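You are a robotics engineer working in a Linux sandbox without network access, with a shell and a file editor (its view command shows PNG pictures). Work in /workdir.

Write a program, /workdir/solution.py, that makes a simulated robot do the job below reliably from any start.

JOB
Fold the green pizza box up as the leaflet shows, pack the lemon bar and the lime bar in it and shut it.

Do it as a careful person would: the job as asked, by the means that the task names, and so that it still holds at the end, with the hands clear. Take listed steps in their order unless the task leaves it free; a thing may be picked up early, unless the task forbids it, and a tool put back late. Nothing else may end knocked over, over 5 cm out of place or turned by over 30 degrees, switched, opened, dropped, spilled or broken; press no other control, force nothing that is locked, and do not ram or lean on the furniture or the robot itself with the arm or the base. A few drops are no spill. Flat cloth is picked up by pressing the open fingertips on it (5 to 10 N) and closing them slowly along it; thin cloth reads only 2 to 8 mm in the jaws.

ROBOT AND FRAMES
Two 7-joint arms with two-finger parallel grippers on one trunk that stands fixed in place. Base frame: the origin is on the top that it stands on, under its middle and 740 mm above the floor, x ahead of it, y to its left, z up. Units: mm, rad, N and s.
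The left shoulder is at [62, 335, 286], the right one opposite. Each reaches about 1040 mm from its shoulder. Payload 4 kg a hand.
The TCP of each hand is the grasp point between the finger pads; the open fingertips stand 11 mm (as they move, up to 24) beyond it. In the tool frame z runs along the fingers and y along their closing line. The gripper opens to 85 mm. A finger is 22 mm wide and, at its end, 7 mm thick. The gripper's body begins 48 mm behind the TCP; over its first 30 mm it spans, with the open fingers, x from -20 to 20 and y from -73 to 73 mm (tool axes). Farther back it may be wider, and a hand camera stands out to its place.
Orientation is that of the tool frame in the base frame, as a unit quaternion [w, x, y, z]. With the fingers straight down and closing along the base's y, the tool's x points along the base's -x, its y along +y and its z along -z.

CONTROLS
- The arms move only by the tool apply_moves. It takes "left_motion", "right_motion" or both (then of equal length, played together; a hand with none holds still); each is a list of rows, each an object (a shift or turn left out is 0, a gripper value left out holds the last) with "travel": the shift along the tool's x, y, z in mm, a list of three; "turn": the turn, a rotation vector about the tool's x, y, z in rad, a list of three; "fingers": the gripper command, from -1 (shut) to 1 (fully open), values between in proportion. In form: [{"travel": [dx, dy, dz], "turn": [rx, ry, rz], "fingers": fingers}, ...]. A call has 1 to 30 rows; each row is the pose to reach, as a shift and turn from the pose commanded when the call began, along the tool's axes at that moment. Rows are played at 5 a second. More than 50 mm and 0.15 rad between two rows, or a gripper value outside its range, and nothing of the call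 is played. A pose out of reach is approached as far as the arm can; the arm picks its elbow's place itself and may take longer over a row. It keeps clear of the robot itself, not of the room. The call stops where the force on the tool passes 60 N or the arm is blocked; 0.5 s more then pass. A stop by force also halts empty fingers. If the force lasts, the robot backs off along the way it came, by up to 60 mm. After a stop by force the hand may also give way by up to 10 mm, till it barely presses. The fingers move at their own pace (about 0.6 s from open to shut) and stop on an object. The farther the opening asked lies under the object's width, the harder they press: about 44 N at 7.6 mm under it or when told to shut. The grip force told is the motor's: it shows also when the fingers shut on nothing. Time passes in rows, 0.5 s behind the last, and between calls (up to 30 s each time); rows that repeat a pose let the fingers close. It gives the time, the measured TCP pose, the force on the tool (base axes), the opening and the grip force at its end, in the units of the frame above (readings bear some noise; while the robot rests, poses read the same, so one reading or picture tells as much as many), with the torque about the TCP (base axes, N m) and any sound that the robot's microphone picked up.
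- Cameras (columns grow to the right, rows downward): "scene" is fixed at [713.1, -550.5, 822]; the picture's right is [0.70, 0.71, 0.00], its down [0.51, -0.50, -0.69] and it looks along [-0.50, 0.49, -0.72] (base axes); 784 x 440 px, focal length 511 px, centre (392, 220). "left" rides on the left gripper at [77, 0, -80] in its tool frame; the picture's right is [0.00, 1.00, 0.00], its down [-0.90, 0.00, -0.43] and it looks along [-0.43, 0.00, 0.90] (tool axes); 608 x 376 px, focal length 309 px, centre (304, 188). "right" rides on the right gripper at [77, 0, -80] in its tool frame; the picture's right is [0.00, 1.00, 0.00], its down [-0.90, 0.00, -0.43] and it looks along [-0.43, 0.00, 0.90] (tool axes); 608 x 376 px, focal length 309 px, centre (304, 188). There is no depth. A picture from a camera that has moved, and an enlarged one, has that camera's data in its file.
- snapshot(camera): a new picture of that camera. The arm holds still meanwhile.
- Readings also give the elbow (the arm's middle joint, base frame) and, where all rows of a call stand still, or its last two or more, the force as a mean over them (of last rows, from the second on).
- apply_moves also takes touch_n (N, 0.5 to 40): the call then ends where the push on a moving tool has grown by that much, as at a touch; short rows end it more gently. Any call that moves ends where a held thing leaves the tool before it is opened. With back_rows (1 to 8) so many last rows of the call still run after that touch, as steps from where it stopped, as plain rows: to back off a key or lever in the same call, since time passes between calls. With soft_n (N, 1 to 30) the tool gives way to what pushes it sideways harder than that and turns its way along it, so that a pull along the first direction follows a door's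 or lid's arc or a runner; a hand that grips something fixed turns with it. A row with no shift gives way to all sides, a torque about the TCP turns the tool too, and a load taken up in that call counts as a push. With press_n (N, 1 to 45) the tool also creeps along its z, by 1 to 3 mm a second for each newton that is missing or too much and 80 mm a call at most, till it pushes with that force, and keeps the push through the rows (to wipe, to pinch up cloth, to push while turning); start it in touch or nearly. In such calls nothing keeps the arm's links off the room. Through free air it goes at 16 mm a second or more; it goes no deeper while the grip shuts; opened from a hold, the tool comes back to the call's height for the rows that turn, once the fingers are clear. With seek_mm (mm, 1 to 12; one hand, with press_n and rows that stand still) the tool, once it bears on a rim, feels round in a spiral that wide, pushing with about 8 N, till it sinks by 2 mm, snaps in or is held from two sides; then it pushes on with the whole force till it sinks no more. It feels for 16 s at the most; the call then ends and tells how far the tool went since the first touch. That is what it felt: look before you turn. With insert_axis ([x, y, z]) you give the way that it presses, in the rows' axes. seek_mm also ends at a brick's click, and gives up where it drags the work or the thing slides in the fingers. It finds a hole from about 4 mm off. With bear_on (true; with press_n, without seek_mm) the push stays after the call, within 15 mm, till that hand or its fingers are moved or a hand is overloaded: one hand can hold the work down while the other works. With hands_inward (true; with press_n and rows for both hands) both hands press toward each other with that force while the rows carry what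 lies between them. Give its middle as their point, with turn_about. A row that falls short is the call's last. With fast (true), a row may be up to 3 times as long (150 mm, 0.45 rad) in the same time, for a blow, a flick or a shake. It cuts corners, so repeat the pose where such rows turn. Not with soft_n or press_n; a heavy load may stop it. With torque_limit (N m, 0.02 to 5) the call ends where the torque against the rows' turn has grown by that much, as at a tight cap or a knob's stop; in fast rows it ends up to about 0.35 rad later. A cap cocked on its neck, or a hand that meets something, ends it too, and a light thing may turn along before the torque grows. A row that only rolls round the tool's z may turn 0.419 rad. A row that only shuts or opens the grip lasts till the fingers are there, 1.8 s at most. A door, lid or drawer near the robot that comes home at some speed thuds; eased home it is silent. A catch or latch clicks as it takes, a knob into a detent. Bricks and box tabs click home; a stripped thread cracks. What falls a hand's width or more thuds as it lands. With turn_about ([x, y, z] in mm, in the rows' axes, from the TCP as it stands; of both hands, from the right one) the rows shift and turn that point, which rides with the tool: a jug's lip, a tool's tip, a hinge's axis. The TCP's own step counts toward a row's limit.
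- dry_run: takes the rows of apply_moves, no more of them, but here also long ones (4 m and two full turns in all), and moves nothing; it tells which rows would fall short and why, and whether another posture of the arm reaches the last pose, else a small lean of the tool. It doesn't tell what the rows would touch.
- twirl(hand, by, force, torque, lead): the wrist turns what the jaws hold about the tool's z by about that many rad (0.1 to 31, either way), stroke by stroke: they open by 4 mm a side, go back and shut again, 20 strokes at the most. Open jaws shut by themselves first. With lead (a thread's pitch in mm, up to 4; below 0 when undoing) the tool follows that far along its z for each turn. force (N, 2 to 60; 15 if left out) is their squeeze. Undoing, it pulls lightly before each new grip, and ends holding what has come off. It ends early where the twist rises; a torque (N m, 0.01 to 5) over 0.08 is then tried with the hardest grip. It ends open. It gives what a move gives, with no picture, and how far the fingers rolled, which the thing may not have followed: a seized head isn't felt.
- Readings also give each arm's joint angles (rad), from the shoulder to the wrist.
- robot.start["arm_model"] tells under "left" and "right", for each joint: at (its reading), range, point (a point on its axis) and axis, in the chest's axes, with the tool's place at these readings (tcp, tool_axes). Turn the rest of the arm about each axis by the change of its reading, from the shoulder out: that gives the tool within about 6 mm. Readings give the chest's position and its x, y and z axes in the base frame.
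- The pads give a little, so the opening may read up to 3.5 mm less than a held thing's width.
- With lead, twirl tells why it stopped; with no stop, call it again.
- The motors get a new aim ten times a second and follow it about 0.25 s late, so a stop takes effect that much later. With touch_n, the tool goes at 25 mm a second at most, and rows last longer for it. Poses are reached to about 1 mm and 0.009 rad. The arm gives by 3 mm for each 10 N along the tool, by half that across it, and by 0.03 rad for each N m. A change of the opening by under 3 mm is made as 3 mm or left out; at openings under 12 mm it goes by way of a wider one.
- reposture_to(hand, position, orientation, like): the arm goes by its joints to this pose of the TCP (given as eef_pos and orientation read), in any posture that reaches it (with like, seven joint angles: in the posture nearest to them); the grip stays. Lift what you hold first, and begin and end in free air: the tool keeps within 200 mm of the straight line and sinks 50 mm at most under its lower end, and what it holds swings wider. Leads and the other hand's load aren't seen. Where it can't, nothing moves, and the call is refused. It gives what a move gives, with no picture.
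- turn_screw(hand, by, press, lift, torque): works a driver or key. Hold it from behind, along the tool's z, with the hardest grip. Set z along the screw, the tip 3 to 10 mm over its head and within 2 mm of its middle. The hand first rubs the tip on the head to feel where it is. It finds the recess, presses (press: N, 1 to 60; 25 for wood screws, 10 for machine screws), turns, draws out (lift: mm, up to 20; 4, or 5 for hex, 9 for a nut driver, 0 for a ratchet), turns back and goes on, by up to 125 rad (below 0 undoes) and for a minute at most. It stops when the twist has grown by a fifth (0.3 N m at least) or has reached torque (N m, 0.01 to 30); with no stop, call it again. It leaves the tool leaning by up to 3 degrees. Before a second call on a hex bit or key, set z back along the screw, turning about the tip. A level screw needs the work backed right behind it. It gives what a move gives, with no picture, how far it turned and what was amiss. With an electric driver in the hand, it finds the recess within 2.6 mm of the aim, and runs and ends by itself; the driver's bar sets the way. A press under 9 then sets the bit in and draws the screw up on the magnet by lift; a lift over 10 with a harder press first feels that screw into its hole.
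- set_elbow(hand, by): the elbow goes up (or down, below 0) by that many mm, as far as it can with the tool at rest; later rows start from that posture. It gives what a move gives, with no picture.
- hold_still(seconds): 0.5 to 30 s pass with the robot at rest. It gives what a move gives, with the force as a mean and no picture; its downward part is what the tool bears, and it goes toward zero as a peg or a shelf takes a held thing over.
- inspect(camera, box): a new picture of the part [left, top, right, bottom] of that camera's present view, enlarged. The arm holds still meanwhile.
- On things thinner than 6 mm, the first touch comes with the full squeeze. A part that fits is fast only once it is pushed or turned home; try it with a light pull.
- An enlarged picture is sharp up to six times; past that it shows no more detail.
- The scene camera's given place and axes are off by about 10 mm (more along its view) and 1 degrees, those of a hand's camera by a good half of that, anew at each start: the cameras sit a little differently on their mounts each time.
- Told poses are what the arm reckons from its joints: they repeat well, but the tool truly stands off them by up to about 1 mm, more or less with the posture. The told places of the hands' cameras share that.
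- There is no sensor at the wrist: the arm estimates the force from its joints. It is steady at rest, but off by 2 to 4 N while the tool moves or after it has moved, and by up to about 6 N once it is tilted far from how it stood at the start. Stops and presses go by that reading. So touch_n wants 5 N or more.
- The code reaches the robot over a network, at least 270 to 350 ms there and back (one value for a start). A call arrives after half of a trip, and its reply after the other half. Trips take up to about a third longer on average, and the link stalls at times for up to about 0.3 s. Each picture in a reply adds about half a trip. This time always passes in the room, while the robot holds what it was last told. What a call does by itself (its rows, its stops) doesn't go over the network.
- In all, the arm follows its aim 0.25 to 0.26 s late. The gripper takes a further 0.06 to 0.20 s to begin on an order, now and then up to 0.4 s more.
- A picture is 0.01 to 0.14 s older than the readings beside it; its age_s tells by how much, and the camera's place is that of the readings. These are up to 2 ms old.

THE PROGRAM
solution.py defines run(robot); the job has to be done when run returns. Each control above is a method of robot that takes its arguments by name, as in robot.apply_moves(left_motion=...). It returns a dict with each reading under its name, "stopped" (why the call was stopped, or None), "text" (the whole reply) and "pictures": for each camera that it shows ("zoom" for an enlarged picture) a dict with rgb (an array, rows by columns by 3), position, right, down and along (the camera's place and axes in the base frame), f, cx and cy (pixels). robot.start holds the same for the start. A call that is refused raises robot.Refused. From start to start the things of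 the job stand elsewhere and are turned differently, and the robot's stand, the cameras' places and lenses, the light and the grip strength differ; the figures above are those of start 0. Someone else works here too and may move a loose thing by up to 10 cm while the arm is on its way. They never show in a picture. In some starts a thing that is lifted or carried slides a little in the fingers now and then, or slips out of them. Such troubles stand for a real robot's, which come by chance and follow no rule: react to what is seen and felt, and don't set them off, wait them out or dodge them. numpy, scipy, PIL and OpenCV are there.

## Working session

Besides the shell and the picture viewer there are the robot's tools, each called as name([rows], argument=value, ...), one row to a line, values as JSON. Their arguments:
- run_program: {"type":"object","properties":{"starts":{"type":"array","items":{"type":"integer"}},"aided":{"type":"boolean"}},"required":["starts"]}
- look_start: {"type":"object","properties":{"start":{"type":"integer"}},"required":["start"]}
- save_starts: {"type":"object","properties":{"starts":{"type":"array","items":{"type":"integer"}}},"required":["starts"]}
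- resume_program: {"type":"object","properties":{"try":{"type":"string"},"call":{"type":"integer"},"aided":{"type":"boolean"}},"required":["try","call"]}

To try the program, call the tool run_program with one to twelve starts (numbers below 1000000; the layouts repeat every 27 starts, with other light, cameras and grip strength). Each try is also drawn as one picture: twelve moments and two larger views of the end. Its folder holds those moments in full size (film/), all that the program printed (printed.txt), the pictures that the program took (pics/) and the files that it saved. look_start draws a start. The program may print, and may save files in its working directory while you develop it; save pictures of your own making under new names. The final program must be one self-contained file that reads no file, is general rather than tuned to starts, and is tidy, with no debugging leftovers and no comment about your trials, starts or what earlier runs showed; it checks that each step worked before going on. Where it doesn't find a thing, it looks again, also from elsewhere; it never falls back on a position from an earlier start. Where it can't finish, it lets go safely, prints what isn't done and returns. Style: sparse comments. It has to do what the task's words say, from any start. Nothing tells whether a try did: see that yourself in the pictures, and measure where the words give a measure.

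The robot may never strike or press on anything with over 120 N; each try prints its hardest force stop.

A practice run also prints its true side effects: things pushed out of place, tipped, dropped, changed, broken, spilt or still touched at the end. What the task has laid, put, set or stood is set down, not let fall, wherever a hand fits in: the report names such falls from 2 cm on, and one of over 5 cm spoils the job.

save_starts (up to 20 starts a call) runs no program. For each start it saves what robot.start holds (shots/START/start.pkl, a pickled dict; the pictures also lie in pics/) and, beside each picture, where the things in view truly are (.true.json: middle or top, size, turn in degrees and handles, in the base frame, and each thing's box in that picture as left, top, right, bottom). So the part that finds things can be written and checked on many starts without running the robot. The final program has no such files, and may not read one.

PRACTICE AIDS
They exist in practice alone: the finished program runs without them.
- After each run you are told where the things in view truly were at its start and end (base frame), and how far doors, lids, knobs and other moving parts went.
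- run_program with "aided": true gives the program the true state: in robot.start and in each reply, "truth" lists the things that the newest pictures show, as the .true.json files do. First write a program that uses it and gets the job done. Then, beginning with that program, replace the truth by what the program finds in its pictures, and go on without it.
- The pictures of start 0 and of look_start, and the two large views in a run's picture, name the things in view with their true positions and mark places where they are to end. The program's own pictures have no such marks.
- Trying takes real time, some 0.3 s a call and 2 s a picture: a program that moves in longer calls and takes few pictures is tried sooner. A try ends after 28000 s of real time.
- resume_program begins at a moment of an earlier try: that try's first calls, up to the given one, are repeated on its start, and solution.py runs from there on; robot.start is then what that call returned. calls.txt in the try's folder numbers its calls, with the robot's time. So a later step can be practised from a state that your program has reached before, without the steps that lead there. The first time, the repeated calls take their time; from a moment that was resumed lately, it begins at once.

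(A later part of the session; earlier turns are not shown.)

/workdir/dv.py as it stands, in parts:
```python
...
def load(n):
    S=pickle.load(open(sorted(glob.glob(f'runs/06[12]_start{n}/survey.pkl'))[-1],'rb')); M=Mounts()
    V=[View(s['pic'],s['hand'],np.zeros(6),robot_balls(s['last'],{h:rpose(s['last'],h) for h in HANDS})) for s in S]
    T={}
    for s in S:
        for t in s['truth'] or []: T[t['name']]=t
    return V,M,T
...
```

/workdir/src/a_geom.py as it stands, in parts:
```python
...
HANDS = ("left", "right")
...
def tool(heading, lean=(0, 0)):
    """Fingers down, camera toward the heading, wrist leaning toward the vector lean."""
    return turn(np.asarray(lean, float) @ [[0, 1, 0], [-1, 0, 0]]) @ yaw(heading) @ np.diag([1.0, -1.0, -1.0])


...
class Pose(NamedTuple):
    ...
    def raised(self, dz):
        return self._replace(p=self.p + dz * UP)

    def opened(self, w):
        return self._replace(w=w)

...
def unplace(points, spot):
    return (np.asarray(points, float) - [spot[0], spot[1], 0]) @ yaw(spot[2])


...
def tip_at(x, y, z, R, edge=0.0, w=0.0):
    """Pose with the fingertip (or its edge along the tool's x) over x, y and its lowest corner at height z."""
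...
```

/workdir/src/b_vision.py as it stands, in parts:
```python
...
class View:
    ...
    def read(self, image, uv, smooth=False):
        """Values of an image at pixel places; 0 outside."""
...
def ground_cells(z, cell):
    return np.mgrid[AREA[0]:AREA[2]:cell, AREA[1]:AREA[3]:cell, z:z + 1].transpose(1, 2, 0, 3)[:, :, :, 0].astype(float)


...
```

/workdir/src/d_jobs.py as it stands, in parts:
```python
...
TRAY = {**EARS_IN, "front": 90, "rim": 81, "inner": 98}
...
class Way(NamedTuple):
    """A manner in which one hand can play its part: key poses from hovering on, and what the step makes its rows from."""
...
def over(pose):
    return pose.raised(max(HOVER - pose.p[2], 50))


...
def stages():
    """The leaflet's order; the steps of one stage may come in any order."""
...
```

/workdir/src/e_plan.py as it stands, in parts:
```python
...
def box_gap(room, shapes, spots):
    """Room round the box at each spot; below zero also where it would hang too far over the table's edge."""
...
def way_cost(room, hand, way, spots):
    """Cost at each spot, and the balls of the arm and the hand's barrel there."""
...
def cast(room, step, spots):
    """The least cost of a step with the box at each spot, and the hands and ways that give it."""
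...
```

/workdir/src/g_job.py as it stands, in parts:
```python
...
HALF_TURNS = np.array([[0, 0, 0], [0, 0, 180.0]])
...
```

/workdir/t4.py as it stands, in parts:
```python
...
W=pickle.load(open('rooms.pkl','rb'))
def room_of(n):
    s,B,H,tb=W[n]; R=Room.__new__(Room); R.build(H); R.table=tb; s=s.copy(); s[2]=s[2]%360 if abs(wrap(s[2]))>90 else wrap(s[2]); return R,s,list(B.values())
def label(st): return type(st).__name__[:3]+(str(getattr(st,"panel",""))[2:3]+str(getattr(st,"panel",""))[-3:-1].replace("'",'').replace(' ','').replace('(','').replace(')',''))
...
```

View /workdir/v/m.png

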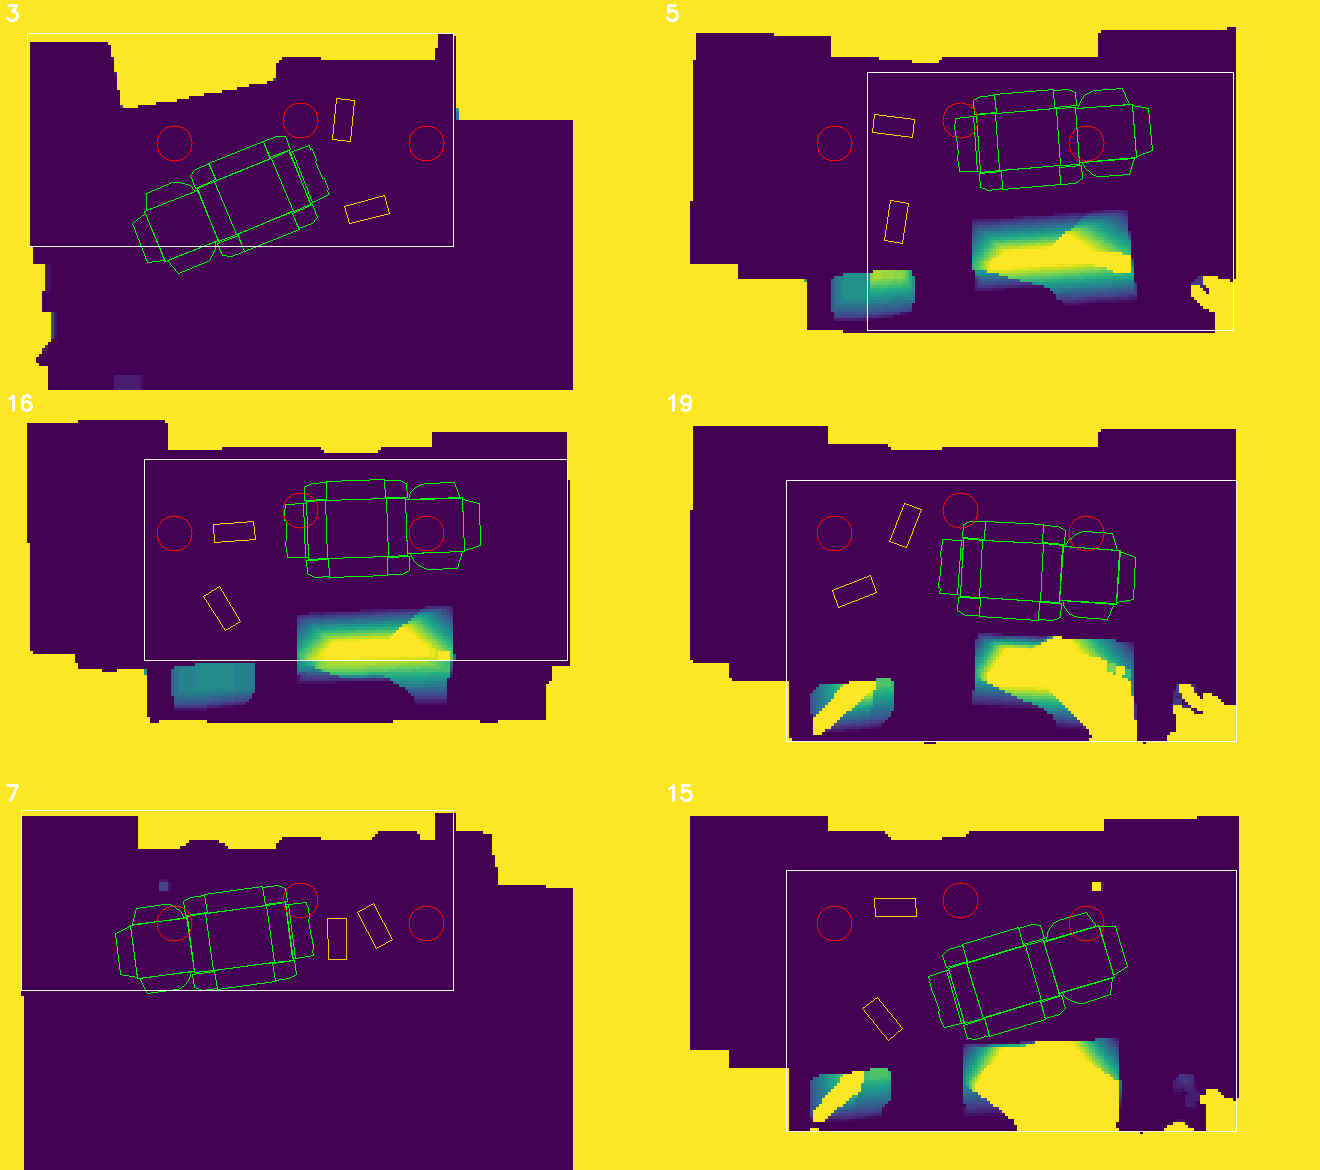

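```bash
cd /workdir && ls runs/077_start19/pics | head -30 | tr '\n' ' '; python3 - <<'E'
import cv2,glob,numpy as np,json
F=sorted(f for f in glob.glob('runs/077_start19/pics/*.png'))
I=[cv2.resize(cv2.imread(f),(456,282)) for f in F if 'right' not in f][:6]
while len(I)<6: I.append(I[0]*0)
cv2.imwrite('v/m.png',np.vstack([np.hstack(I[:3]),np.hstack(I[3:])]))
for f in glob.glob('shots/*/pics/*scene*.true.json'):
    d=json.load(open(f)); d=d if isinstance(d,list) else d.get('things',d)
    L=[t for t in d if t['name']=='leaflet']
    if L: print(f.split('/')[1],{k:v for k,v in L[0].items() if k not in('name','box')})
E
```

```text
000_left.json 000_left.png 000_right.json 000_right.png 000_scene.json 000_scene.png 006_left.json 006_left.png 007_right.json 007_right.png 010_left.json 010_left.png 011_right.json 011_right.png 014_left.json 014_left.png 015_right.json 015_right.png 018_left.json 018_left.png 019_right.json 019_right.png 23 {'centre': [477.0, 81.0, 133.0], 'size': [420.0, 193.0, 265.0], 'yaw': -91.0, 'tilt': 0, 'foot_top_z': [0.0, 265.0]}
5 {'centre': [343.0, 239.0, 133.0], 'size': [420.0, 193.0, 265.0], 'yaw': -86.0, 'tilt': 0, 'foot_top_z': [0.0, 265.0]}
17 {'centre': [428.0, 165.0, 133.0], 'size': [420.0, 193.0, 265.0], 'yaw': -89.0, 'tilt': 0, 'foot_top_z': [0.0, 265.0]}
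2 {'centre': [440.0, 133.0, 133.0], 'size': [420.0, 193.0, 265.0], 'yaw': -93.0, 'tilt': 0, 'foot_top_z': [0.0, 265.0]}
19 {'centre': [430.0, 244.0, 133.0], 'size': [420.0, 193.0, 265.0], 'yaw': -93.0, 'tilt': 0, 'foot_top_z': [0.0, 265.0]}
18 {'centre': [440.0, 198.0, 133.0], 'size': [420.0, 193.0, 265.0], 'yaw': -100.0, 'tilt': 0, 'foot_top_z': [0.0, 265.0]}
15 {'centre': [467.0, 216.0, 133.0], 'size': [420.0, 193.0, 265.0], 'yaw': -87.0, 'tilt': 0, 'foot_top_z': [0.0, 265.0]}
16 {'centre': [357.0, 196.0, 133.0], 'size': [420.0, 193.0, 265.0], 'yaw': -87.0, 'tilt': 0, 'foot_top_z': [0.0, 265.0]}
```

View /workdir/v/m.png

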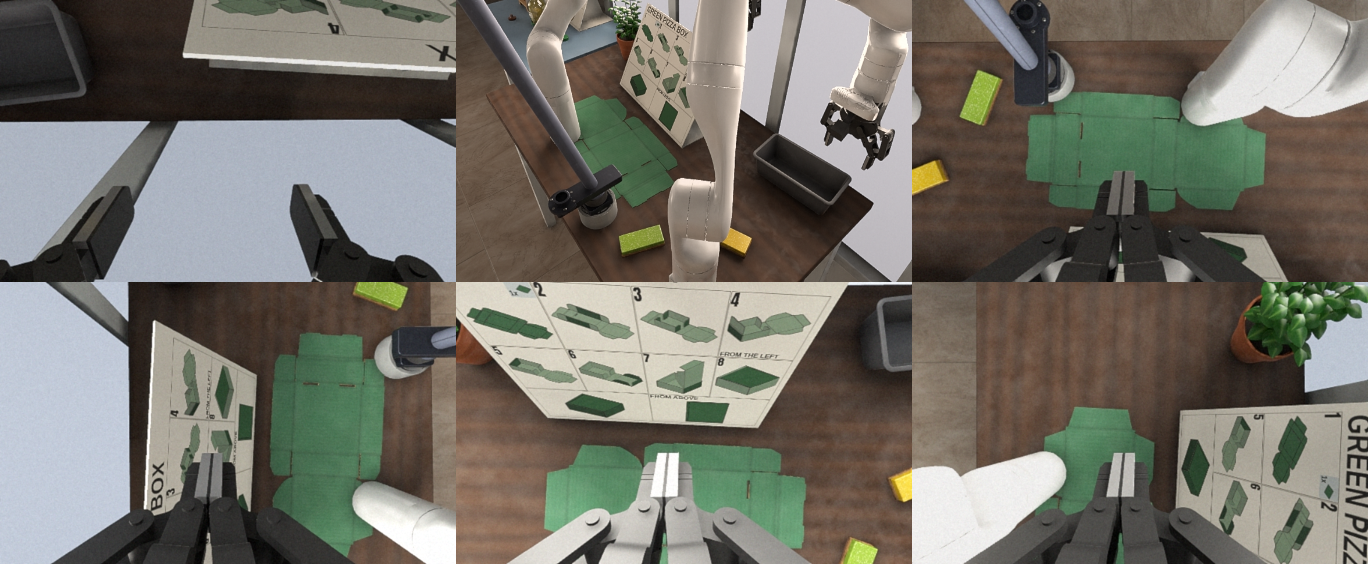

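```bash
cd /workdir && cat dv.py | head -c 1500; cat > t16.py <<'E'
exec(open('t4.py').read().split("if __name__")[0])
LEAF={23:(477,81,-91),5:(343,239,-86),17:(428,165,-89),2:(440,133,-93),19:(430,244,-93),18:(440,198,-100),15:(467,216,-87),16:(357,196,-87)}
def fixed(n,slope=62):
    s,B,H,tb=W[n]; H=H.copy(); tb=tb.copy()
    if n in LEAF:
        x,y,a=LEAF[n]; L=unplace(ground_cells(0,8),(x,y,a+90)); near=(abs(L[...,1])<260)&(L[...,0]>-130)&(L[...,0]<60)
        H[near]=np.minimum(H,np.maximum((L[...,0]+104)*np.tan(np.radians(slope)),0))[near]; tb[0,1]=min(tb[0,1],-400)
    return s,B,H,tb
if __name__=='__main__':
    pickle.dump(W,open('rooms_raw.pkl','wb')); pickle.dump({n:fixed(n) for n in W},open('rooms.pkl','wb'))
E
python3 t16.py; cat > t17.py <<'E'
exec(open('t4.py').read().split("if __name__")[0])
order=stages(); steps=[s for g in order for s in g]; rows=[]
for n in map(int,sys.argv[1:]):
    R,s,B=room_of(n); X,Y,A=np.arange(40,401,15),np.arange(-330,331,22),np.arange(-180,180,15)
    G=np.stack(np.meshgrid(X,Y,A,indexing='ij'),-1).reshape(-1,3).astype(float); ok=box_gap(R,[TRAY],G)>-10; row=[]
    for st in steps:
        if label(st).startswith('Pac') and st is not steps[-3]: continue
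        c=np.full(len(G),np.inf); c[ok]=cast(R,st,G[ok])[0]; c=c.reshape(len(X),len(Y),len(A))
        k=np.unravel_index(c.argmin(),c.shape); fin=np.isfinite(c)
        print(n,label(st),fin.sum(),f'best {c.min():.1f} at',X[k[0]],Y[k[1]],A[k[2]],'yaws',' '.join(f'{a}:{m}' for a,m in zip(A,fin.sum((0,1))) if m))
E
time python3 t17.py 5 16 | cut -c1-210
```

```text
import pickle,json,glob,time,sys
exec(''.join(open(f).read() for f in sorted(glob.glob('src/[a-z]_*.py'))))
np.set_printoptions(precision=2,suppress=True,linewidth=200)
def rpose(last,h):
    w,x,y,z=last[h+'_orientation']; return Pose(np.array(last[h+'_eef_pos'],float),Rotation.from_quat([x,y,z,w]).as_matrix(),min(85,last[h+'_gripper_width']))
def load(n):
    S=pickle.load(open(sorted(glob.glob(f'runs/06[12]_start{n}/survey.pkl'))[-1],'rb')); M=Mounts()
    V=[View(s['pic'],s['hand'],np.zeros(6),robot_balls(s['last'],{h:rpose(s['last'],h) for h in HANDS})) for s in S]
    T={}
    for s in S:
        for t in s['truth'] or []: T[t['name']]=t
    return V,M,T
def draw(v,spot,angles,reach=3,k=2):
    im=v.rgb.copy(); im*=min(3,110/im.mean()); im[v.open==0]*=.6; im=cv2.resize(im.clip(0,255).astype('u1'),None,fx=k,fy=k,interpolation=cv2.INTER_CUBIC)
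    i,shift,uv,nrm,tried=edge_marks(v,spot,angles,reach); p=RIMS.posed(folded(angles))[0]
    for q in v.project(place(p[tried],spot)): cv2.circle(im,tuple(np.round((q+.5)*k).astype(int).tolist()),1,(255,0,0),-1)
    for q in uv: cv2.circle(im,tuple(np.round((q+.5)*k).astype(int).tolist()),1,(255,255,0),-1)
    return im
STARTS=[0,1,2,3,4,5,6,7,10,38,41,15,16,18,47,21,50,24]
5 Fols-1 692 best 1.1 at 145 -110 -150 yaws -180:130 -165:143 -150:101 -135:47 -120:7 -90:1 -15:3 0:6 15:3 30:15 45:24 60:8 75:2 90:4 105:2 120:7 135:21 150:54 165:114
5 Fols1 654 best 1.0 at 160 -110 30 yaws -180:19 -165:11 -150:9 -135:18 -120:12 -105:7 -90:1 -15:31 0:108 15:132 30:115 45:65 60:21 75:6 90:13 105:9 120:14 135:25 150:26 165:12
5 Eare-1 241 best 0.5 at 100 -154 150 yaws -180:21 -165:33 -150:19 -135:4 -105:2 -90:2 -75:1 15:10 30:13 45:3 60:20 75:7 90:6 105:4 120:11 135:21 150:33 165:31
5 Eare1 265 best 0.5 at 100 -110 -135 yaws -180:41 -165:42 -150:27 -135:12 -105:1 -90:4 -75:1 -15:4 0:6 15:23 30:36 45:30 60:12 75:7 90:1 165:18
5 Eare-1 342 best 0.5 at 130 -88 45 yaws -180:41 -165:32 -150:16 -135:9 -15:6 0:25 15:41 30:48 45:54 60:18 75:3 90:3 105:1 120:7 135:9 150:8 165:21
5 Eare1 265 best 0.6 at 190 -110 45 yaws -180:4 -165:9 -150:4 -90:1 -75:1 -15:3 0:12 15:30 30:57 45:52 60:25 75:6 90:4 105:1 120:8 135:20 150:22 165:6
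5 Lif 607 best 0.0 at 145 22 15 yaws -180:93 -165:64 -150:21 -75:1 15:57 30:74 45:60 60:31 75:8 90:7 105:7 120:15 135:36 150:58 165:75
5 Rol 405 best 0.1 at 220 -198 -165 yaws -180:53 -165:32 -150:11 0:6 15:60 30:82 45:43 60:8 90:3 105:2 120:9 135:11 150:33 165:52
5 Loc 1637 best 0.0 at 55 -176 -165 yaws -180:179 -165:115 -150:51 -135:11 -120:4 -105:4 -90:8 -75:2 -15:3 0:27 15:105 30:147 45:131 60:85 75:71 90:68 105:72 120:91 135:132 150:161 165:170
5 Folw-1 545 best 0.5 at 115 110 -165 yaws -180:71 -165:51 -150:29 -135:22 -120:4 -105:4 -90:12 -75:5 -60:6 -45:5 -30:5 -15:6 0:17 15:47 30:41 45:44 60:41 75:40 90:9 105:1 120:3 135:2 150:22 165:58
5 Folw1 583 best 0.5 at 205 -308 15 yaws -180:31 -165:46 -150:29 -135:9 -120:9 -105:10 -90:12 -75:5 -60:6 -45:5 -30:5 -15:11 0:35 15:83 30:110 45:86 60:42 75:18 90:4 120:1 135:3 150:8 165:15
5 Folala 468 best 0.9 at 295 -198 -180 yaws -180:70 -165:96 -150:66 -135:15 -120:7 -105:2 -90:1 -75:6 -60:6 -45:5 -30:7 -15:9 0:33 15:48 30:31 45:10 60:3 75:3 90:9 105:10 120:1 135:3 150:1 165:26
5 Rai 399 best 0.0 at 175 -132 -165 yaws -180:77 -165:84 -150:52 -135:14 -120:2 -75:9 -60:2 -15:4 0:30 15:38 30:24 45:1 60:3 75:1 90:2 105:3 120:1 135:2 150:11 165:39
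5 Pac 1451 best 0.6 at 70 -132 -75 yaws -180:124 -165:119 -150:102 -135:64 -120:47 -105:40 -90:45 -75:27 -60:31 -45:38 -30:42 -15:66 0:91 15:99 30:80 45:57 60:56 75:64 90:66 105:42 120:24 135:18 150:35 165:74
5 Low 68 best 1.1 at 100 -154 -30 yaws -165:5 -150:2 -120:2 -30:19 -15:12 0:6 15:6 60:2 150:13 165:1
5 Pre 4343 best 0.0 at 40 -176 -180 yaws -180:205 -165:193 -150:178 -135:163 -120:170 -105:185 -90:215 -75:189 -60:169 -45:160 -30:169 -15:185 0:205 15:194 30:175 45:164 60:167 75:179 90:215 105:187 120:166 135
16 Fols-1 686 best 1.2 at 175 -110 45 yaws -180:132 -165:144 -150:97 -135:43 -120:4 -90:2 -15:2 0:5 15:5 30:13 45:19 60:7 75:6 90:2 105:1 120:10 135:20 150:58 165:116
16 Fols1 657 best 1.1 at 175 -132 30 yaws -180:18 -165:7 -150:9 -135:18 -120:13 -105:7 -15:43 0:120 15:139 30:104 45:57 60:26 75:13 90:13 105:8 120:15 135:21 150:19 165:7
16 Eare-1 229 best 0.5 at 100 -154 150 yaws -180:20 -165:35 -150:21 -135:5 -105:1 -90:3 0:2 15:12 30:6 45:2 60:17 75:10 90:7 105:4 120:13 135:18 150:28 165:25
16 Eare1 267 best 0.5 at 100 -110 -135 yaws -180:44 -165:42 -150:26 -135:13 -105:2 -90:6 0:1 15:17 30:45 45:32 60:14 75:4 150:1 165:20
16 Eare-1 334 best 0.6 at 265 -242 -180 yaws -180:37 -165:24 -150:15 -135:10 -30:1 -15:3 0:25 15:45 30:61 45:53 60:20 75:8 90:3 105:1 120:7 135:4 150:4 165:13
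16 Eare1 262 best 0.6 at 190 -110 45 yaws -180:6 -165:11 -150:1 -15:6 0:19 15:32 30:53 45:55 60:27 75:9 90:5 105:1 120:8 135:10 150:14 165:5
16 Lif 609 best 0.0 at 145 22 15 yaws -180:90 -165:71 -150:20 -90:1 0:7 15:70 30:83 45:62 60:28 75:16 90:9 105:8 120:11 135:24 150:45 165:64
16 Rol 361 best 0.1 at 205 -132 -165 yaws -180:51 -165:37 -150:12 0:1 15:63 30:78 45:40 60:10 105:1 120:1 135:1 150:18 165:48
16 Loc 1717 best 0.0 at 55 -176 -165 yaws -180:176 -165:114 -150:47 -135:12 -120:5 -105:4 -90:6 -15:5 0:40 15:111 30:154 45:136 60:92 75:85 90:98 105:89 120:99 135:130 150:149 165:165
16 Folw-1 564 best 0.6 at 220 -330 15 yaws -180:78 -165:53 -150:26 -135:23 -120:5 -105:7 -90:10 -75:4 -60:6 -45:5 -30:9 -15:2 0:16 15:41 30:38 45:47 60:48 75:37 90:8 120:4 135:5 150:20 165:72
16 Folw1 564 best 0.6 at 160 88 -180 yaws -180:38 -165:47 -150:26 -135:12 -120:10 -105:10 -90:10 -75:4 -60:6 -45:5 -30:5 -15:11 0:30 15:81 30:106 45:82 60:38 75:18 90:8 105:1 150:1 165:15
16 Folala 454 best 0.8 at 310 -198 -180 yaws -180:73 -165:102 -150:60 -135:15 -120:9 -105:2 -60:6 -45:7 -30:8 -15:9 0:27 15:44 30:31 45:7 60:2 75:5 90:14 120:1 135:1 150:2 165:29
16 Rai 366 best 0.0 at 175 -132 -165 yaws -180:66 -165:84 -150:50 -135:15 -120:2 -90:1 -75:1 0:23 15:33 30:25 45:1 60:3 75:3 90:2 135:2 150:12 165:43
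16 Pac 1397 best 0.6 at 70 -132 -75 yaws -180:119 -165:122 -150:101 -135:72 -120:47 -105:42 -90:46 -75:26 -60:25 -45:31 -30:37 -15:65 0:86 15:95 30:76 45:62 60:57 75:62 90:68 105:38 120:19 135:8 150:22 165:71
16 Low 52 best 1.3 at 175 -88 0 yaws -165:9 -150:2 -45:3 -30:10 -15:8 0:12 15:7 150:1
16 Pre 4297 best 0.0 at 40 -176 -180 yaws -180:197 -165:195 -150:178 -135:166 -120:164 -105:181 -90:217 -75:190 -60:168 -45:159 -30:161 -15:179 0:197 15:195 30:176 45:168 60:161 75:180 90:217 105:189 120:165 13
real	0m53.456s
user	0m51.409s
sys	0m2.152s
```

```bash
cd /workdir && cat > t18.py <<'E'
exec(open('t4.py').read().split("if __name__")[0])
R,s,B=room_of(int(sys.argv[1]))
X,Y,A=np.arange(-160,161,20),np.arange(40,301,20),np.arange(0,180,20)
G=np.stack(np.meshgrid(X,Y,A,indexing='ij'),-1).reshape(-1,3).astype(float); G=(G[:,None]+HALF_TURNS).reshape(-1,3)
def cover(leans):
    ok=np.zeros(len(G),bool)
    for l in leans:
        q=tip_at(0,0,5,tool(0,l),w=46).opened(66); way=Way([q.raised(70),q] if LOW else [over(q),q],q,0)
        for h in HANDS: ok|=np.isfinite(way_cost(R,h,way,G)[0])
    return ok.reshape(len(X),len(Y),len(A),2).any(-1).sum(-1)
LOW=0; M=[cover([(l,0) for l in (0,-10,10,-20,20)]),cover([(l,0) for l in range(-45,46,15)]),cover([(l,m) for l in range(-45,46,15) for m in (0,-12,12)])]
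LOW=1; M.append(cover([(l,m) for l in range(-45,46,15) for m in (0,-12,12)]))
for i,x in enumerate(X): print(f'{x:5d}','  '.join(''.join('.' if v==9 else str(v) for v in m[i]) for m in M))
E
python3 t18.py 7; python3 t18.py 3
```

```text
 -160 00000000012110  00000000001210  00000001112322  00000001112322
 -140 00023334444222  00122332344334  01233334556655  00233334556655
 -120 00134456666555  00234556666555  02467777.....8  02467777.....8
 -100 0015667888...8  0115668877...7  0478..........  0478..........
  -80 113..........6  022.....8....6  148...........  148...........
  -60 0038..........  024...........  136...........  037...........
  -40 0157........86  0256.......843  146.........87  046..........8
  -20 0155.......721  0257......7850  136.........74  136.........84
    0 0157......8210  0157......8630  027........760  027........860
   20 0258......6300  1368......8510  147........630  047........630
   40 0258.....85000  3478......6420  358.......8520  048.......8520
   60 246......86000  567.......5410  57........8520  35........8520
   80 567......85000  688......88430  78........8530  67........8530
  100 78........6300  8.........8641  ...........741  8..........741
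  120 8.........8520  ...........874  ............74  ............74
  140 ...........764  ............87  .............7  .............7
  160 ............87  ..............  ..............  ..............
 -160 00000000000000  00000000000000  00000000000000  00000000000000
 -140 00023333332111  00122332222221  01233333333333  00233333333333
 -120 00134455444444  00234555555444  02467777766665  02467777766665
 -100 00156677777777  01156677667776  0478..........  0478..........
  -80 113.........86  022.....8...86  148.........88  148..........8
  -60 0038..........  024...........  136...........  037...........
  -40 0157........86  0256.......843  146.........87  046..........8
  -20 0155.......721  0257......7850  136.........74  136.........84
    0 0157......8210  0157......8630  027........760  027........860
   20 0258......6300  1368......8510  147........630  047........630
   40 0258.....85000  3478......6420  358.......8520  048.......8520
   60 246......86000  567.......5410  57........8520  35........8520
   80 567......85000  688......88430  78........8530  67........8530
  100 78........6300  8.........8641  ...........741  8..........741
  120 8.........8520  ...........874  ............74  ............74
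  140 ...........764  ............87  .............7  .............7
  160 ............87  ..............  ..............  ..............
```

```bash
cd /workdir && ls && wc -l src/*.py && cat mk.sh && cat ed.py
```

```text
__pycache__
avg.npy
cal.pkl
dbg.py
dbg2.py
dbg3.py
dj.py
dl.py
dv.py
e1.py
e10.py
e11.py
e12.py
e13.py
e14.py
e15.py
e16.py
e17.py
e18.py
e19.py
e2.py
e20.py
e21.py
e22.py
e23.py
e24.py
e25.py
e26.py
e27.py
e28.py
e29.py
e3.py
e30.py
e31.py
e32.py
e33.py
e34.py
e35.py
e36.py
e37.py
e38.py
e39.py
e4.py
e40.py
e41.py
e42.py
e43.py
e44.py
e45.py
e5.py
e6.py
e7.py
e8.py
e9.py
ed.py
fail18.pkl
fail50.pkl
lc.sh
lg.sh
lib0.py
lx.sh
mk.sh
mont.py
mv.py
o1.txt
o2.txt
old_d_jobs.py.txt
pics
pv.py
pv2.py
rb.py
rect.py
roll.py
rooms.pkl
rooms_raw.pkl
rs.py
runs
shots
solution.py
src
src_bak1
st.sh
start0
stats.py
stub.py
sv.py
t1.py
t10.py
t11.py
t12.py
t13.py
t14.py
t15.py
t16.py
t17.py
t18.py
t2.py
t3.py
t4.py
t5.py
t6.py
t7.py
t8.py
t9.py
t_aid.py
t_res.py
t_survey.py
v
x1.py
x2.py
x3.py
x4.py
x5.py
x_base.py
  296 src/a_geom.py
  376 src/b_vision.py
  120 src/c_arms.py
  411 src/d_jobs.py
  156 src/e_plan.py
  233 src/f_pilot.py
  396 src/g_job.py
 1988 total
#!/bin/bash
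cat src/[a-z]_*.py "$@" > solution.py; python3 -m py_compile solution.py && wc -l solution.py
def sub(f,a,b,n=1):
    f='src/'+{'a':'a_geom','b':'b_vision','c':'c_arms','d':'d_jobs','e':'e_plan','f':'f_pilot','g':'g_job'}[f]+'.py' if len(f)==1 else f
    s=open(f).read(); assert s.count(a)>=1,(f,a); assert n==0 or s.count(a)==1,('many',f,a); open(f,'w').write(s.replace(a,b))
def span(f,a,b,new):
    f='src/'+{'a':'a_geom','b':'b_vision','c':'c_arms','d':'d_jobs','e':'e_plan','f':'f_pilot','g':'g_job'}[f]+'.py' if len(f)==1 else f
    s=open(f).read(); i=s.index(a); j=s.index(b,i); open(f,'w').write(s[:i]+new+s[j:])
```

```bash
cd /workdir && cat src/a_geom.py src/c_arms.py
```

```text
"""Folds the green pizza box, packs the lemon bar and the lime bar in it and shuts it."""
import collections
import contextlib
import functools
import itertools
import re
from typing import NamedTuple

import cv2
import numpy as np
from scipy import linalg, ndimage, optimize
from scipy.spatial import cKDTree
from scipy.spatial.transform import Rotation

HANDS = ("left", "right")
SIDE = {"left": 1, "right": -1}
OTHER = {"left": "right", "right": "left"}
UP = np.array([0.0, 0.0, 1.0])


class Trouble(Exception):
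    pass


class NoWay(Trouble):
    pass


class DeadEnd(Trouble):
    pass


# ---------------------------------------------------------------- geometry (mm, degrees)

def sin(a):
    return np.sin(np.radians(a))


def cos(a):
    return np.cos(np.radians(a))


def first(items):
    return items[0]


def angle_of(x, y):
    return np.degrees(np.arctan2(y, x))


def wrap(a, period=360):
    return (a + period / 2) % period - period / 2


def norm(v):
    return np.sqrt(np.einsum("...i,...i->...", v, v))


def turn(v):
    return Rotation.from_rotvec(np.radians(np.reshape(v, (-1, 3)))).as_matrix().reshape(np.shape(v) + (3,))


def turn_of(R):
    return np.degrees(Rotation.from_matrix(R).as_rotvec())


def yaw(a):
    return turn(np.multiply.outer(a, UP))


def tool(heading, lean=(0, 0)):
    """Fingers down, camera toward the heading, wrist leaning toward the vector lean."""
    return turn(np.asarray(lean, float) @ [[0, 1, 0], [-1, 0, 0]]) @ yaw(heading) @ np.diag([1.0, -1.0, -1.0])


def stance(R):
    """Heading and lean of tool orientations."""
    back = -R[..., 2]
    x = R[..., 0] - (back + UP) * (R[..., 2, 0] / (1 + back[..., 2]))[..., None]
    flat = norm(back[..., :2]) + 1e-9
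    return angle_of(x[..., 0], x[..., 1]), back[..., :2] * (angle_of(back[..., 2], flat) / flat)[..., None]


class Pose(NamedTuple):
    p: np.ndarray
    R: np.ndarray
    w: float = 0.0

    def raised(self, dz):
        return self._replace(p=self.p + dz * UP)

    def opened(self, w):
        return self._replace(w=w)

    def placed(self, spot):
        """From the frame of a thing at spot (x, y, yaw) into the base frame."""
        return Pose(place(self.p, spot), yaw(spot[2]) @ self.R, self.w)

    def mirrored(self, sx):
        M = np.diag([sx, 1, 1])
        return Pose(M @ self.p, M @ self.R @ np.diag([1, sx, 1]), self.w)


def place(points, spot):
    return np.asarray(points, float) @ yaw(spot[2]).T + [spot[0], spot[1], 0]


def place_all(points, spots):
    moved = points.reshape(-1, 3) @ yaw(spots[:, 2]).swapaxes(1, 2) + (spots * [1, 1, 0])[:, None]
    return moved.reshape(len(spots), *points.shape)


def unplace(points, spot):
    return (np.asarray(points, float) - [spot[0], spot[1], 0]) @ yaw(spot[2])


def between(poses, step, twist=8.0):
    """Rows that lead in straight lines from the first pose through the others."""
    rows = []
    for a, b in zip(poses, poses[1:]):
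        d = turn_of(a.R.T @ b.R)
        n = max(1, int(np.ceil(max(norm(b.p - a.p) / step, norm(d) / twist) - 1e-6)))
        rows += [Pose(a.p + (b.p - a.p) * k / n, a.R @ turn(d * k / n), b.w) for k in range(1, n + 1)]
    return rows


# ---------------------------------------------------------------- the robot's shape

UPPER_ARM, FOREARM, WRIST = 420.8, 314.4, 309.5
LENS = np.array([77.0, 0.0, -80.0])
LENS_TILT = 25.6


def shoulder(hand):
    return np.array([62.0, 335.0 * SIDE[hand], 286.0])


def tip_reach(w):
    return np.sqrt(57.5 ** 2 - (w / 2 - 5.5) ** 2) - 33


def tip_at(x, y, z, R, edge=0.0, w=0.0):
    """Pose with the fingertip (or its edge along the tool's x) over x, y and its lowest corner at height z."""
    t = tip_reach(w)
    corners = np.array([[a, b, t] for a in (-11, 11) for b in (-w / 2 - 6.5, w / 2 + 6.5)]) @ R.T
    p = np.array([x, y, 0.0]) - R @ [edge, 0, t]
    p[2] = z - corners[:, 2].min()
    return Pose(p, R, w)


def lens_at(point, heading):
    """Pose with the hand camera at point, looking straight down."""
    R = tool(heading) @ turn([0, LENS_TILT, 0])
    return Pose(np.asarray(point, float) - R @ LENS, R)


def hand_balls(w):
    """Balls (x, y, z, radius) that fill the hand, in the tool frame; the first four are the pads."""
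    t, half = tip_reach(w), w / 2
    paired = [(0, half + 1, t - 11, 11), (0, half + 4, t - 27, 12), (0, half + 9, t - 49, 19),
              (0, 27 + 0.6 * half, -43, 19), (0, 44 + 0.24 * half, -63, 19), (-33, 14, -105, 24), (54, 28, -161, 21)]
    single = [(0, 0, -58, 20), (78, 0, -91, 20), (52, 0, -105, 14), (54, 0, -161, 21), (0, 0, -104, 42)]
    single += [(0, 0, z, 45) for z in range(-135, -311, -35)]
    return np.array([(x, s * y, z, r) for x, y, z, r in paired for s in (-1, 1)] + single, float)


def balls_of(poses):
    """Centres (pose, ball, xyz) and radii of the hand's balls."""
    return np.array([hand_balls(q.w)[:, :3] @ q.R.T + q.p for q in poses]), hand_balls(0)[:, 3]


def arm_shape(hand, p, R):
    """Elbow and wrist with the elbow up, the roll of the last joint, and the slack to the arm's limits."""
    wrist = p - WRIST * R[..., 2]
    d = wrist - shoulder(hand)
    far, out, bearing = norm(d), norm(d[..., :2]), angle_of(d[..., 0], d[..., 1])
    bend = np.clip((UPPER_ARM ** 2 + far ** 2 - FOREARM ** 2) / (2 * UPPER_ARM * far), -1, 1)
    rise = angle_of(out, d[..., 2]) + np.degrees(np.arccos(bend))
    elbow = shoulder(hand) + UPPER_ARM * np.stack([cos(rise) * cos(bearing), cos(rise) * sin(bearing), sin(rise)], -1)
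    nod = np.degrees(np.arccos(np.clip(((wrist - elbow) * R[..., 2]).sum(-1) / FOREARM, -1, 1)))
    roll = wrap(stance(R)[0] - bearing)
    slack = np.minimum.reduce([far - 245, 725 - far, out - 90, 2 * (112 - nod), 168 - abs(roll), 2 * (168 - abs(bearing))])
    return elbow, wrist, roll, slack


def cramped(hand, p, R):
    """Whether the upper arm is upright or tipped back; on the way there the arm may twist into another posture."""
    elbow, wrist = (point[..., :2] - shoulder(hand)[:2] for point in arm_shape(hand, p, R)[:2])
    return (elbow * wrist).sum(-1) < 40 * norm(wrist)


def arm_balls(hand, elbow, wrist):
    top = shoulder(hand)
    centres = [top + (elbow - top) * k for k in (0.37, 0.58, 0.79, 1.0)] + [elbow + (wrist - elbow) * k for k in (0.25, 0.5, 0.75, 1.0)]
    return np.stack(centres, -2), np.full(8, 55.0)


def joints_for(hand, pose):
    elbow, wrist, roll, _ = arm_shape(hand, pose.p, pose.R)
    d = wrist - shoulder(hand)
    bearing = angle_of(d[0], d[1])
    out = np.array([cos(bearing), sin(bearing), 0])
    slopes = [angle_of(v[2], v @ out) % 360 for v in (elbow - shoulder(hand), wrist - elbow, pose.R[:, 2])]
    slopes[0] = wrap(slopes[0])
    return np.radians([-SIDE[hand] * bearing, slopes[0], 0, slopes[1] - slopes[0], 0, slopes[2] - slopes[1], -SIDE[hand] * roll])


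def ball_gap(a, ra, b, rb):
    return (norm(a[..., :, None, :] - b[..., None, :, :]) - ra[:, None] - rb).min((-1, -2))


def trunk_gap(P):
    """Distance from points to the mast and the arms' columns."""
    x, y, z = P[..., 0], abs(P[..., 1]), P[..., 2]
    foot = np.hypot(np.maximum(np.hypot(x + 5, y) - 48, 0), np.maximum(z - 120, 0))
    bracket = norm(np.maximum(np.stack([abs(x + 30) - 100, y - 25, abs(z - 83) - 13], -1), 0))
    k = np.clip((-0.29 * (x + 5) + 0.957 * (z - 95)), 0, 900)
    pole = norm(np.stack([x + 5 + 0.29 * k, y, z - 95 - 0.957 * k], -1)) - 30
    column = np.hypot(np.hypot(x - 60, y - 330), np.maximum(z - 286, 0)) - np.interp(z, [200, 250], [47, 58])
    return np.minimum.reduce([foot, bracket, pole, column])


# ---------------------------------------------------------------- the box
# Box frame: origin under the middle of the floor, y toward the lid. Outlines are those of the flat blank.

CARD = 3.0
SIDE_X, END_Y, WALL, LID_X, LID_LENGTH, FLAP = 76.5, 81.5, 51.0, 72.0, 152.5, 43.0
FLAP_Y = END_Y + WALL + LID_LENGTH
BAR = np.array([109.0, 49.0, 19.0])


def both_halves(half):
    return [(-x, y) for x, y in half[::-1]] + half


def panel_table():
    """name: (parent, outline); the hinge is the outline's closing edge."""
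    table = {
        "floor": (None, [(-76.5, -81.5), (76.5, -81.5), (76.5, 81.5), (-76.5, 81.5)]),
        "front": ("floor", both_halves([(77, -132.5), (77, -81.5)])),
        "rim": ("front", both_halves([(73, -139.8), (73, -132.5)])),
        "inner": ("rim", both_halves([(25, -188), (27, -191.2), (57, -191.2), (59, -188), (71, -188), (73, -139.8)])),
        "back": ("floor", both_halves([(76.5, 132.5), (76.5, 81.5)])),
        "lid": ("back", both_halves([(72, 285), (72, 132.5)])),
        "flap": ("lid", both_halves([(56, 328), (67.5, 285)])),
    }
    for sx in (-1, 1):
        table["side", sx] = ("floor", [(sx * x, y) for x, y in [(76.5, -78), (127.5, -78), (127.5, 78), (76.5, 78)]])
        wing = [(72, 139), (90, 147), (104, 161), (112, 175), (115, 187), (115, 263), (72, 279)]
        table["wing", sx] = ("lid", [(sx * x, y) for x, y in wing])
        for sy in (-1, 1):
            ear = [(79.5, 78), (79.5, 137), (115.5, 137), (125.5, 117), (125.5, 78)]
            table["ear", sx, sy] = (("side", sx), [(sx * x, sy * y) for x, y in ear])
    return {name: (parent, np.array([(x, y, CARD / 2) for x, y in outline])) for name, (parent, outline) in table.items()}


PANELS = panel_table()


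def folded(angles):
    """name: (R, t) that takes the flat panel to its place in the box frame."""
    moves = {"floor": (np.eye(3), np.zeros(3))}
    for name, (parent, outline) in PANELS.items():
        if parent:
            axis = (outline[-1] - outline[0]) / norm(outline[-1] - outline[0])
            axis *= np.sign(np.cross(axis, outline.mean(0) - outline[0])[2])
            R = turn(axis * angles.get(name, 0))
            Rp, tp = moves[parent]
            moves[name] = (Rp @ R, Rp @ (outline[0] - R @ outline[0]) + tp)
    return moves


def inside(outline, P):
    a, b = outline[:, :2], np.roll(outline[:, :2], -1, 0)
    x, y = P[..., 0, None], P[..., 1, None]
    spans = (a[:, 1] > y) != (b[:, 1] > y)
    return (spans & (x < a[:, 0] + (y - a[:, 1]) * (b[:, 0] - a[:, 0]) / (b[:, 1] - a[:, 1] + 1e-9))).sum(-1) % 2 == 1


def along_edge(a, b, step, ends=0.0):
    n = max(1, int(round(norm(b - a) / step)))
    return a + (b - a) * (np.arange(n)[:, None] + ends) / n


def box_points(angles, step=12.0, names=None, filled=True):
    points = []
    for name, (R, t) in folded(angles).items():
        if names is None or name in names:
            outline = PANELS[name][1]
            flat = [along_edge(a, b, step) for a, b in zip(outline, np.roll(outline, -1, 0))]
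            if filled:
                lo, hi = outline.min(0), outline.max(0)
                grid = np.mgrid[lo[0] + step / 2:hi[0]:step, lo[1] + step / 2:hi[1]:step, CARD / 2:CARD:CARD].reshape(3, -1).T
                flat.append(grid[inside(outline, grid)])
            points.append(np.vstack(flat) @ R.T + t)
    return np.vstack(points)


# ---------------------------------------------------------------- moving the arms

def evened(rows):
    n = max(map(len, rows.values()))
    return {h: r + r[-1:] * (n - len(r)) for h, r in rows.items()}


class Arms:
    def __init__(self, robot):
        self.robot, self.last = robot, robot.start
        self.aim = {h: self.pose(h) for h in HANDS}
        self.heard = ""

    def pose(self, hand):
        w, x, y, z = self.last[hand + "_orientation"]
        return Pose(np.array(self.last[hand + "_eef_pos"], float), Rotation.from_quat([x, y, z, w]).as_matrix(), min(85, self.width(hand)))

    def width(self, hand):
        return self.last[hand + "_gripper_width"]

    def force(self, hand):
        return np.array(self.last[hand + "_contact_force"], float)

    def settle(self, hands):
        for h in hands:
            self.aim[h] = self.pose(h).opened(self.aim[h].w)

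    def take(self, reply):
        self.last = reply
        self.heard += " ".join(line for line in reply["text"].split("\n") if line.startswith("heard"))

    def motion(self, rows):
        def row(a, b):
            return {"travel": ((b.p - a.p) @ a.R).tolist(), "turn": np.radians(turn_of(a.R.T @ b.R)).tolist(),
                    "fingers": float(np.clip(b.w / 42.5 - 1, -1, 1))}
        return {h + "_motion": [row(self.aim[h], q) for q in r[:30]] for h, r in rows.items()}

    def rehearse(self, rows):
        if "short by" in self.robot.dry_run(**self.motion(evened(rows)))["text"]:
            raise Trouble("a pose would be out of reach")

    def play(self, rows, carrying=False, **options):
        """Plays rows of poses; gives why it stopped early, or None."""
        rows = evened(rows)
        left = max(map(len, rows.values()))
        for _ in range(left // 30 + 12):
            self.take(self.robot.apply_moves(**self.motion(rows), **options))
            why = self.last["stopped"]
            row = re.search(r"row (\d+)", why or "")
            done = int(row.group(1)) if row else min(30, left)
            for h, r in rows.items():
                self.aim[h] = r[done - 1]
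            if "out of reach" in self.last["text"]:
                self.settle(rows)
                raise Trouble("a pose was out of reach")
            lead = dict.fromkeys(rows, [])
            if why:
                self.settle(HANDS)
                if "held thing" not in why or carrying:
                    return why
                lead = evened({h: between([self.aim[h], r[done - 1]], 30) for h, r in rows.items()})
            rows = {h: lead[h] + r[done:] for h, r in rows.items()}
            left = max(map(len, rows.values()))
            if not left:
                return None
        return "stopped too often"

    def must(self, ways, step=30, carrying=False):
        """Straight lines through each hand's poses, at step mm a row."""
        why = self.play({h: between([self.aim[h], *way], step) for h, way in ways.items()}, carrying)
        if why:
            raise Trouble(why)

    def rise(self, hands, height):
        if hands:
            self.must({h: [self.aim[h].raised(max(height - self.aim[h].p[2], 20))] for h in hands}, 35)
            self.settle(hands)

    def grip(self, hand, w):
        self.play({hand: [self.aim[hand].opened(w)] * 3})

    def squeeze(self, hand, width):
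        """Closes on something soft just enough to lift it, since a deeper stroke dents it; tells whether it is held."""
        for depth in 2.7, 2.7, 3.2, 3.7, 4.5, 5.5, 7:
            self.grip(hand, width + 2)
            self.grip(hand, width - depth)
            if self.holds(hand, 0.6):
                return True
        return False

    def holds(self, hand, force=0.25):
        return self.last[hand + "_gripper_force"] > force

    def bear_on(self, hand, force):
        down = (-UP @ self.aim[hand].R).tolist()
        self.play({hand: [self.aim[hand]] * 5}, press_n=force, bear_on=True, insert_axis=down)
        self.settle([hand])

    def wait(self, seconds):
        self.take(self.robot.hold_still(seconds=seconds))

    def reposture(self, hand, pose):
        x, y, z, w = Rotation.from_matrix(pose.R).as_quat().tolist()
        self.take(self.robot.reposture_to(hand=hand, position=pose.p.tolist(), orientation=[w, x, y, z],
                                          like=joints_for(hand, pose).tolist()))
        self.aim[hand] = pose.opened(self.aim[hand].w)
        if self.last["stopped"]:
            self.settle(HANDS)
            raise Trouble(self.last["stopped"])

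    def twisted(self, hand):
        stray = wrap(np.degrees(self.last[hand + "_joint angles"] - joints_for(hand, self.aim[hand])))
        return abs(stray[2]) > 62 or abs(stray[4]) > 100

    def mend_elbow(self, hand):
        if norm(arm_shape(hand, *self.aim[hand][:2])[0] - self.last[hand + "_elbow"]) > 110:
            self.take(self.robot.set_elbow(hand=hand, by=300))
            self.settle([hand])
```

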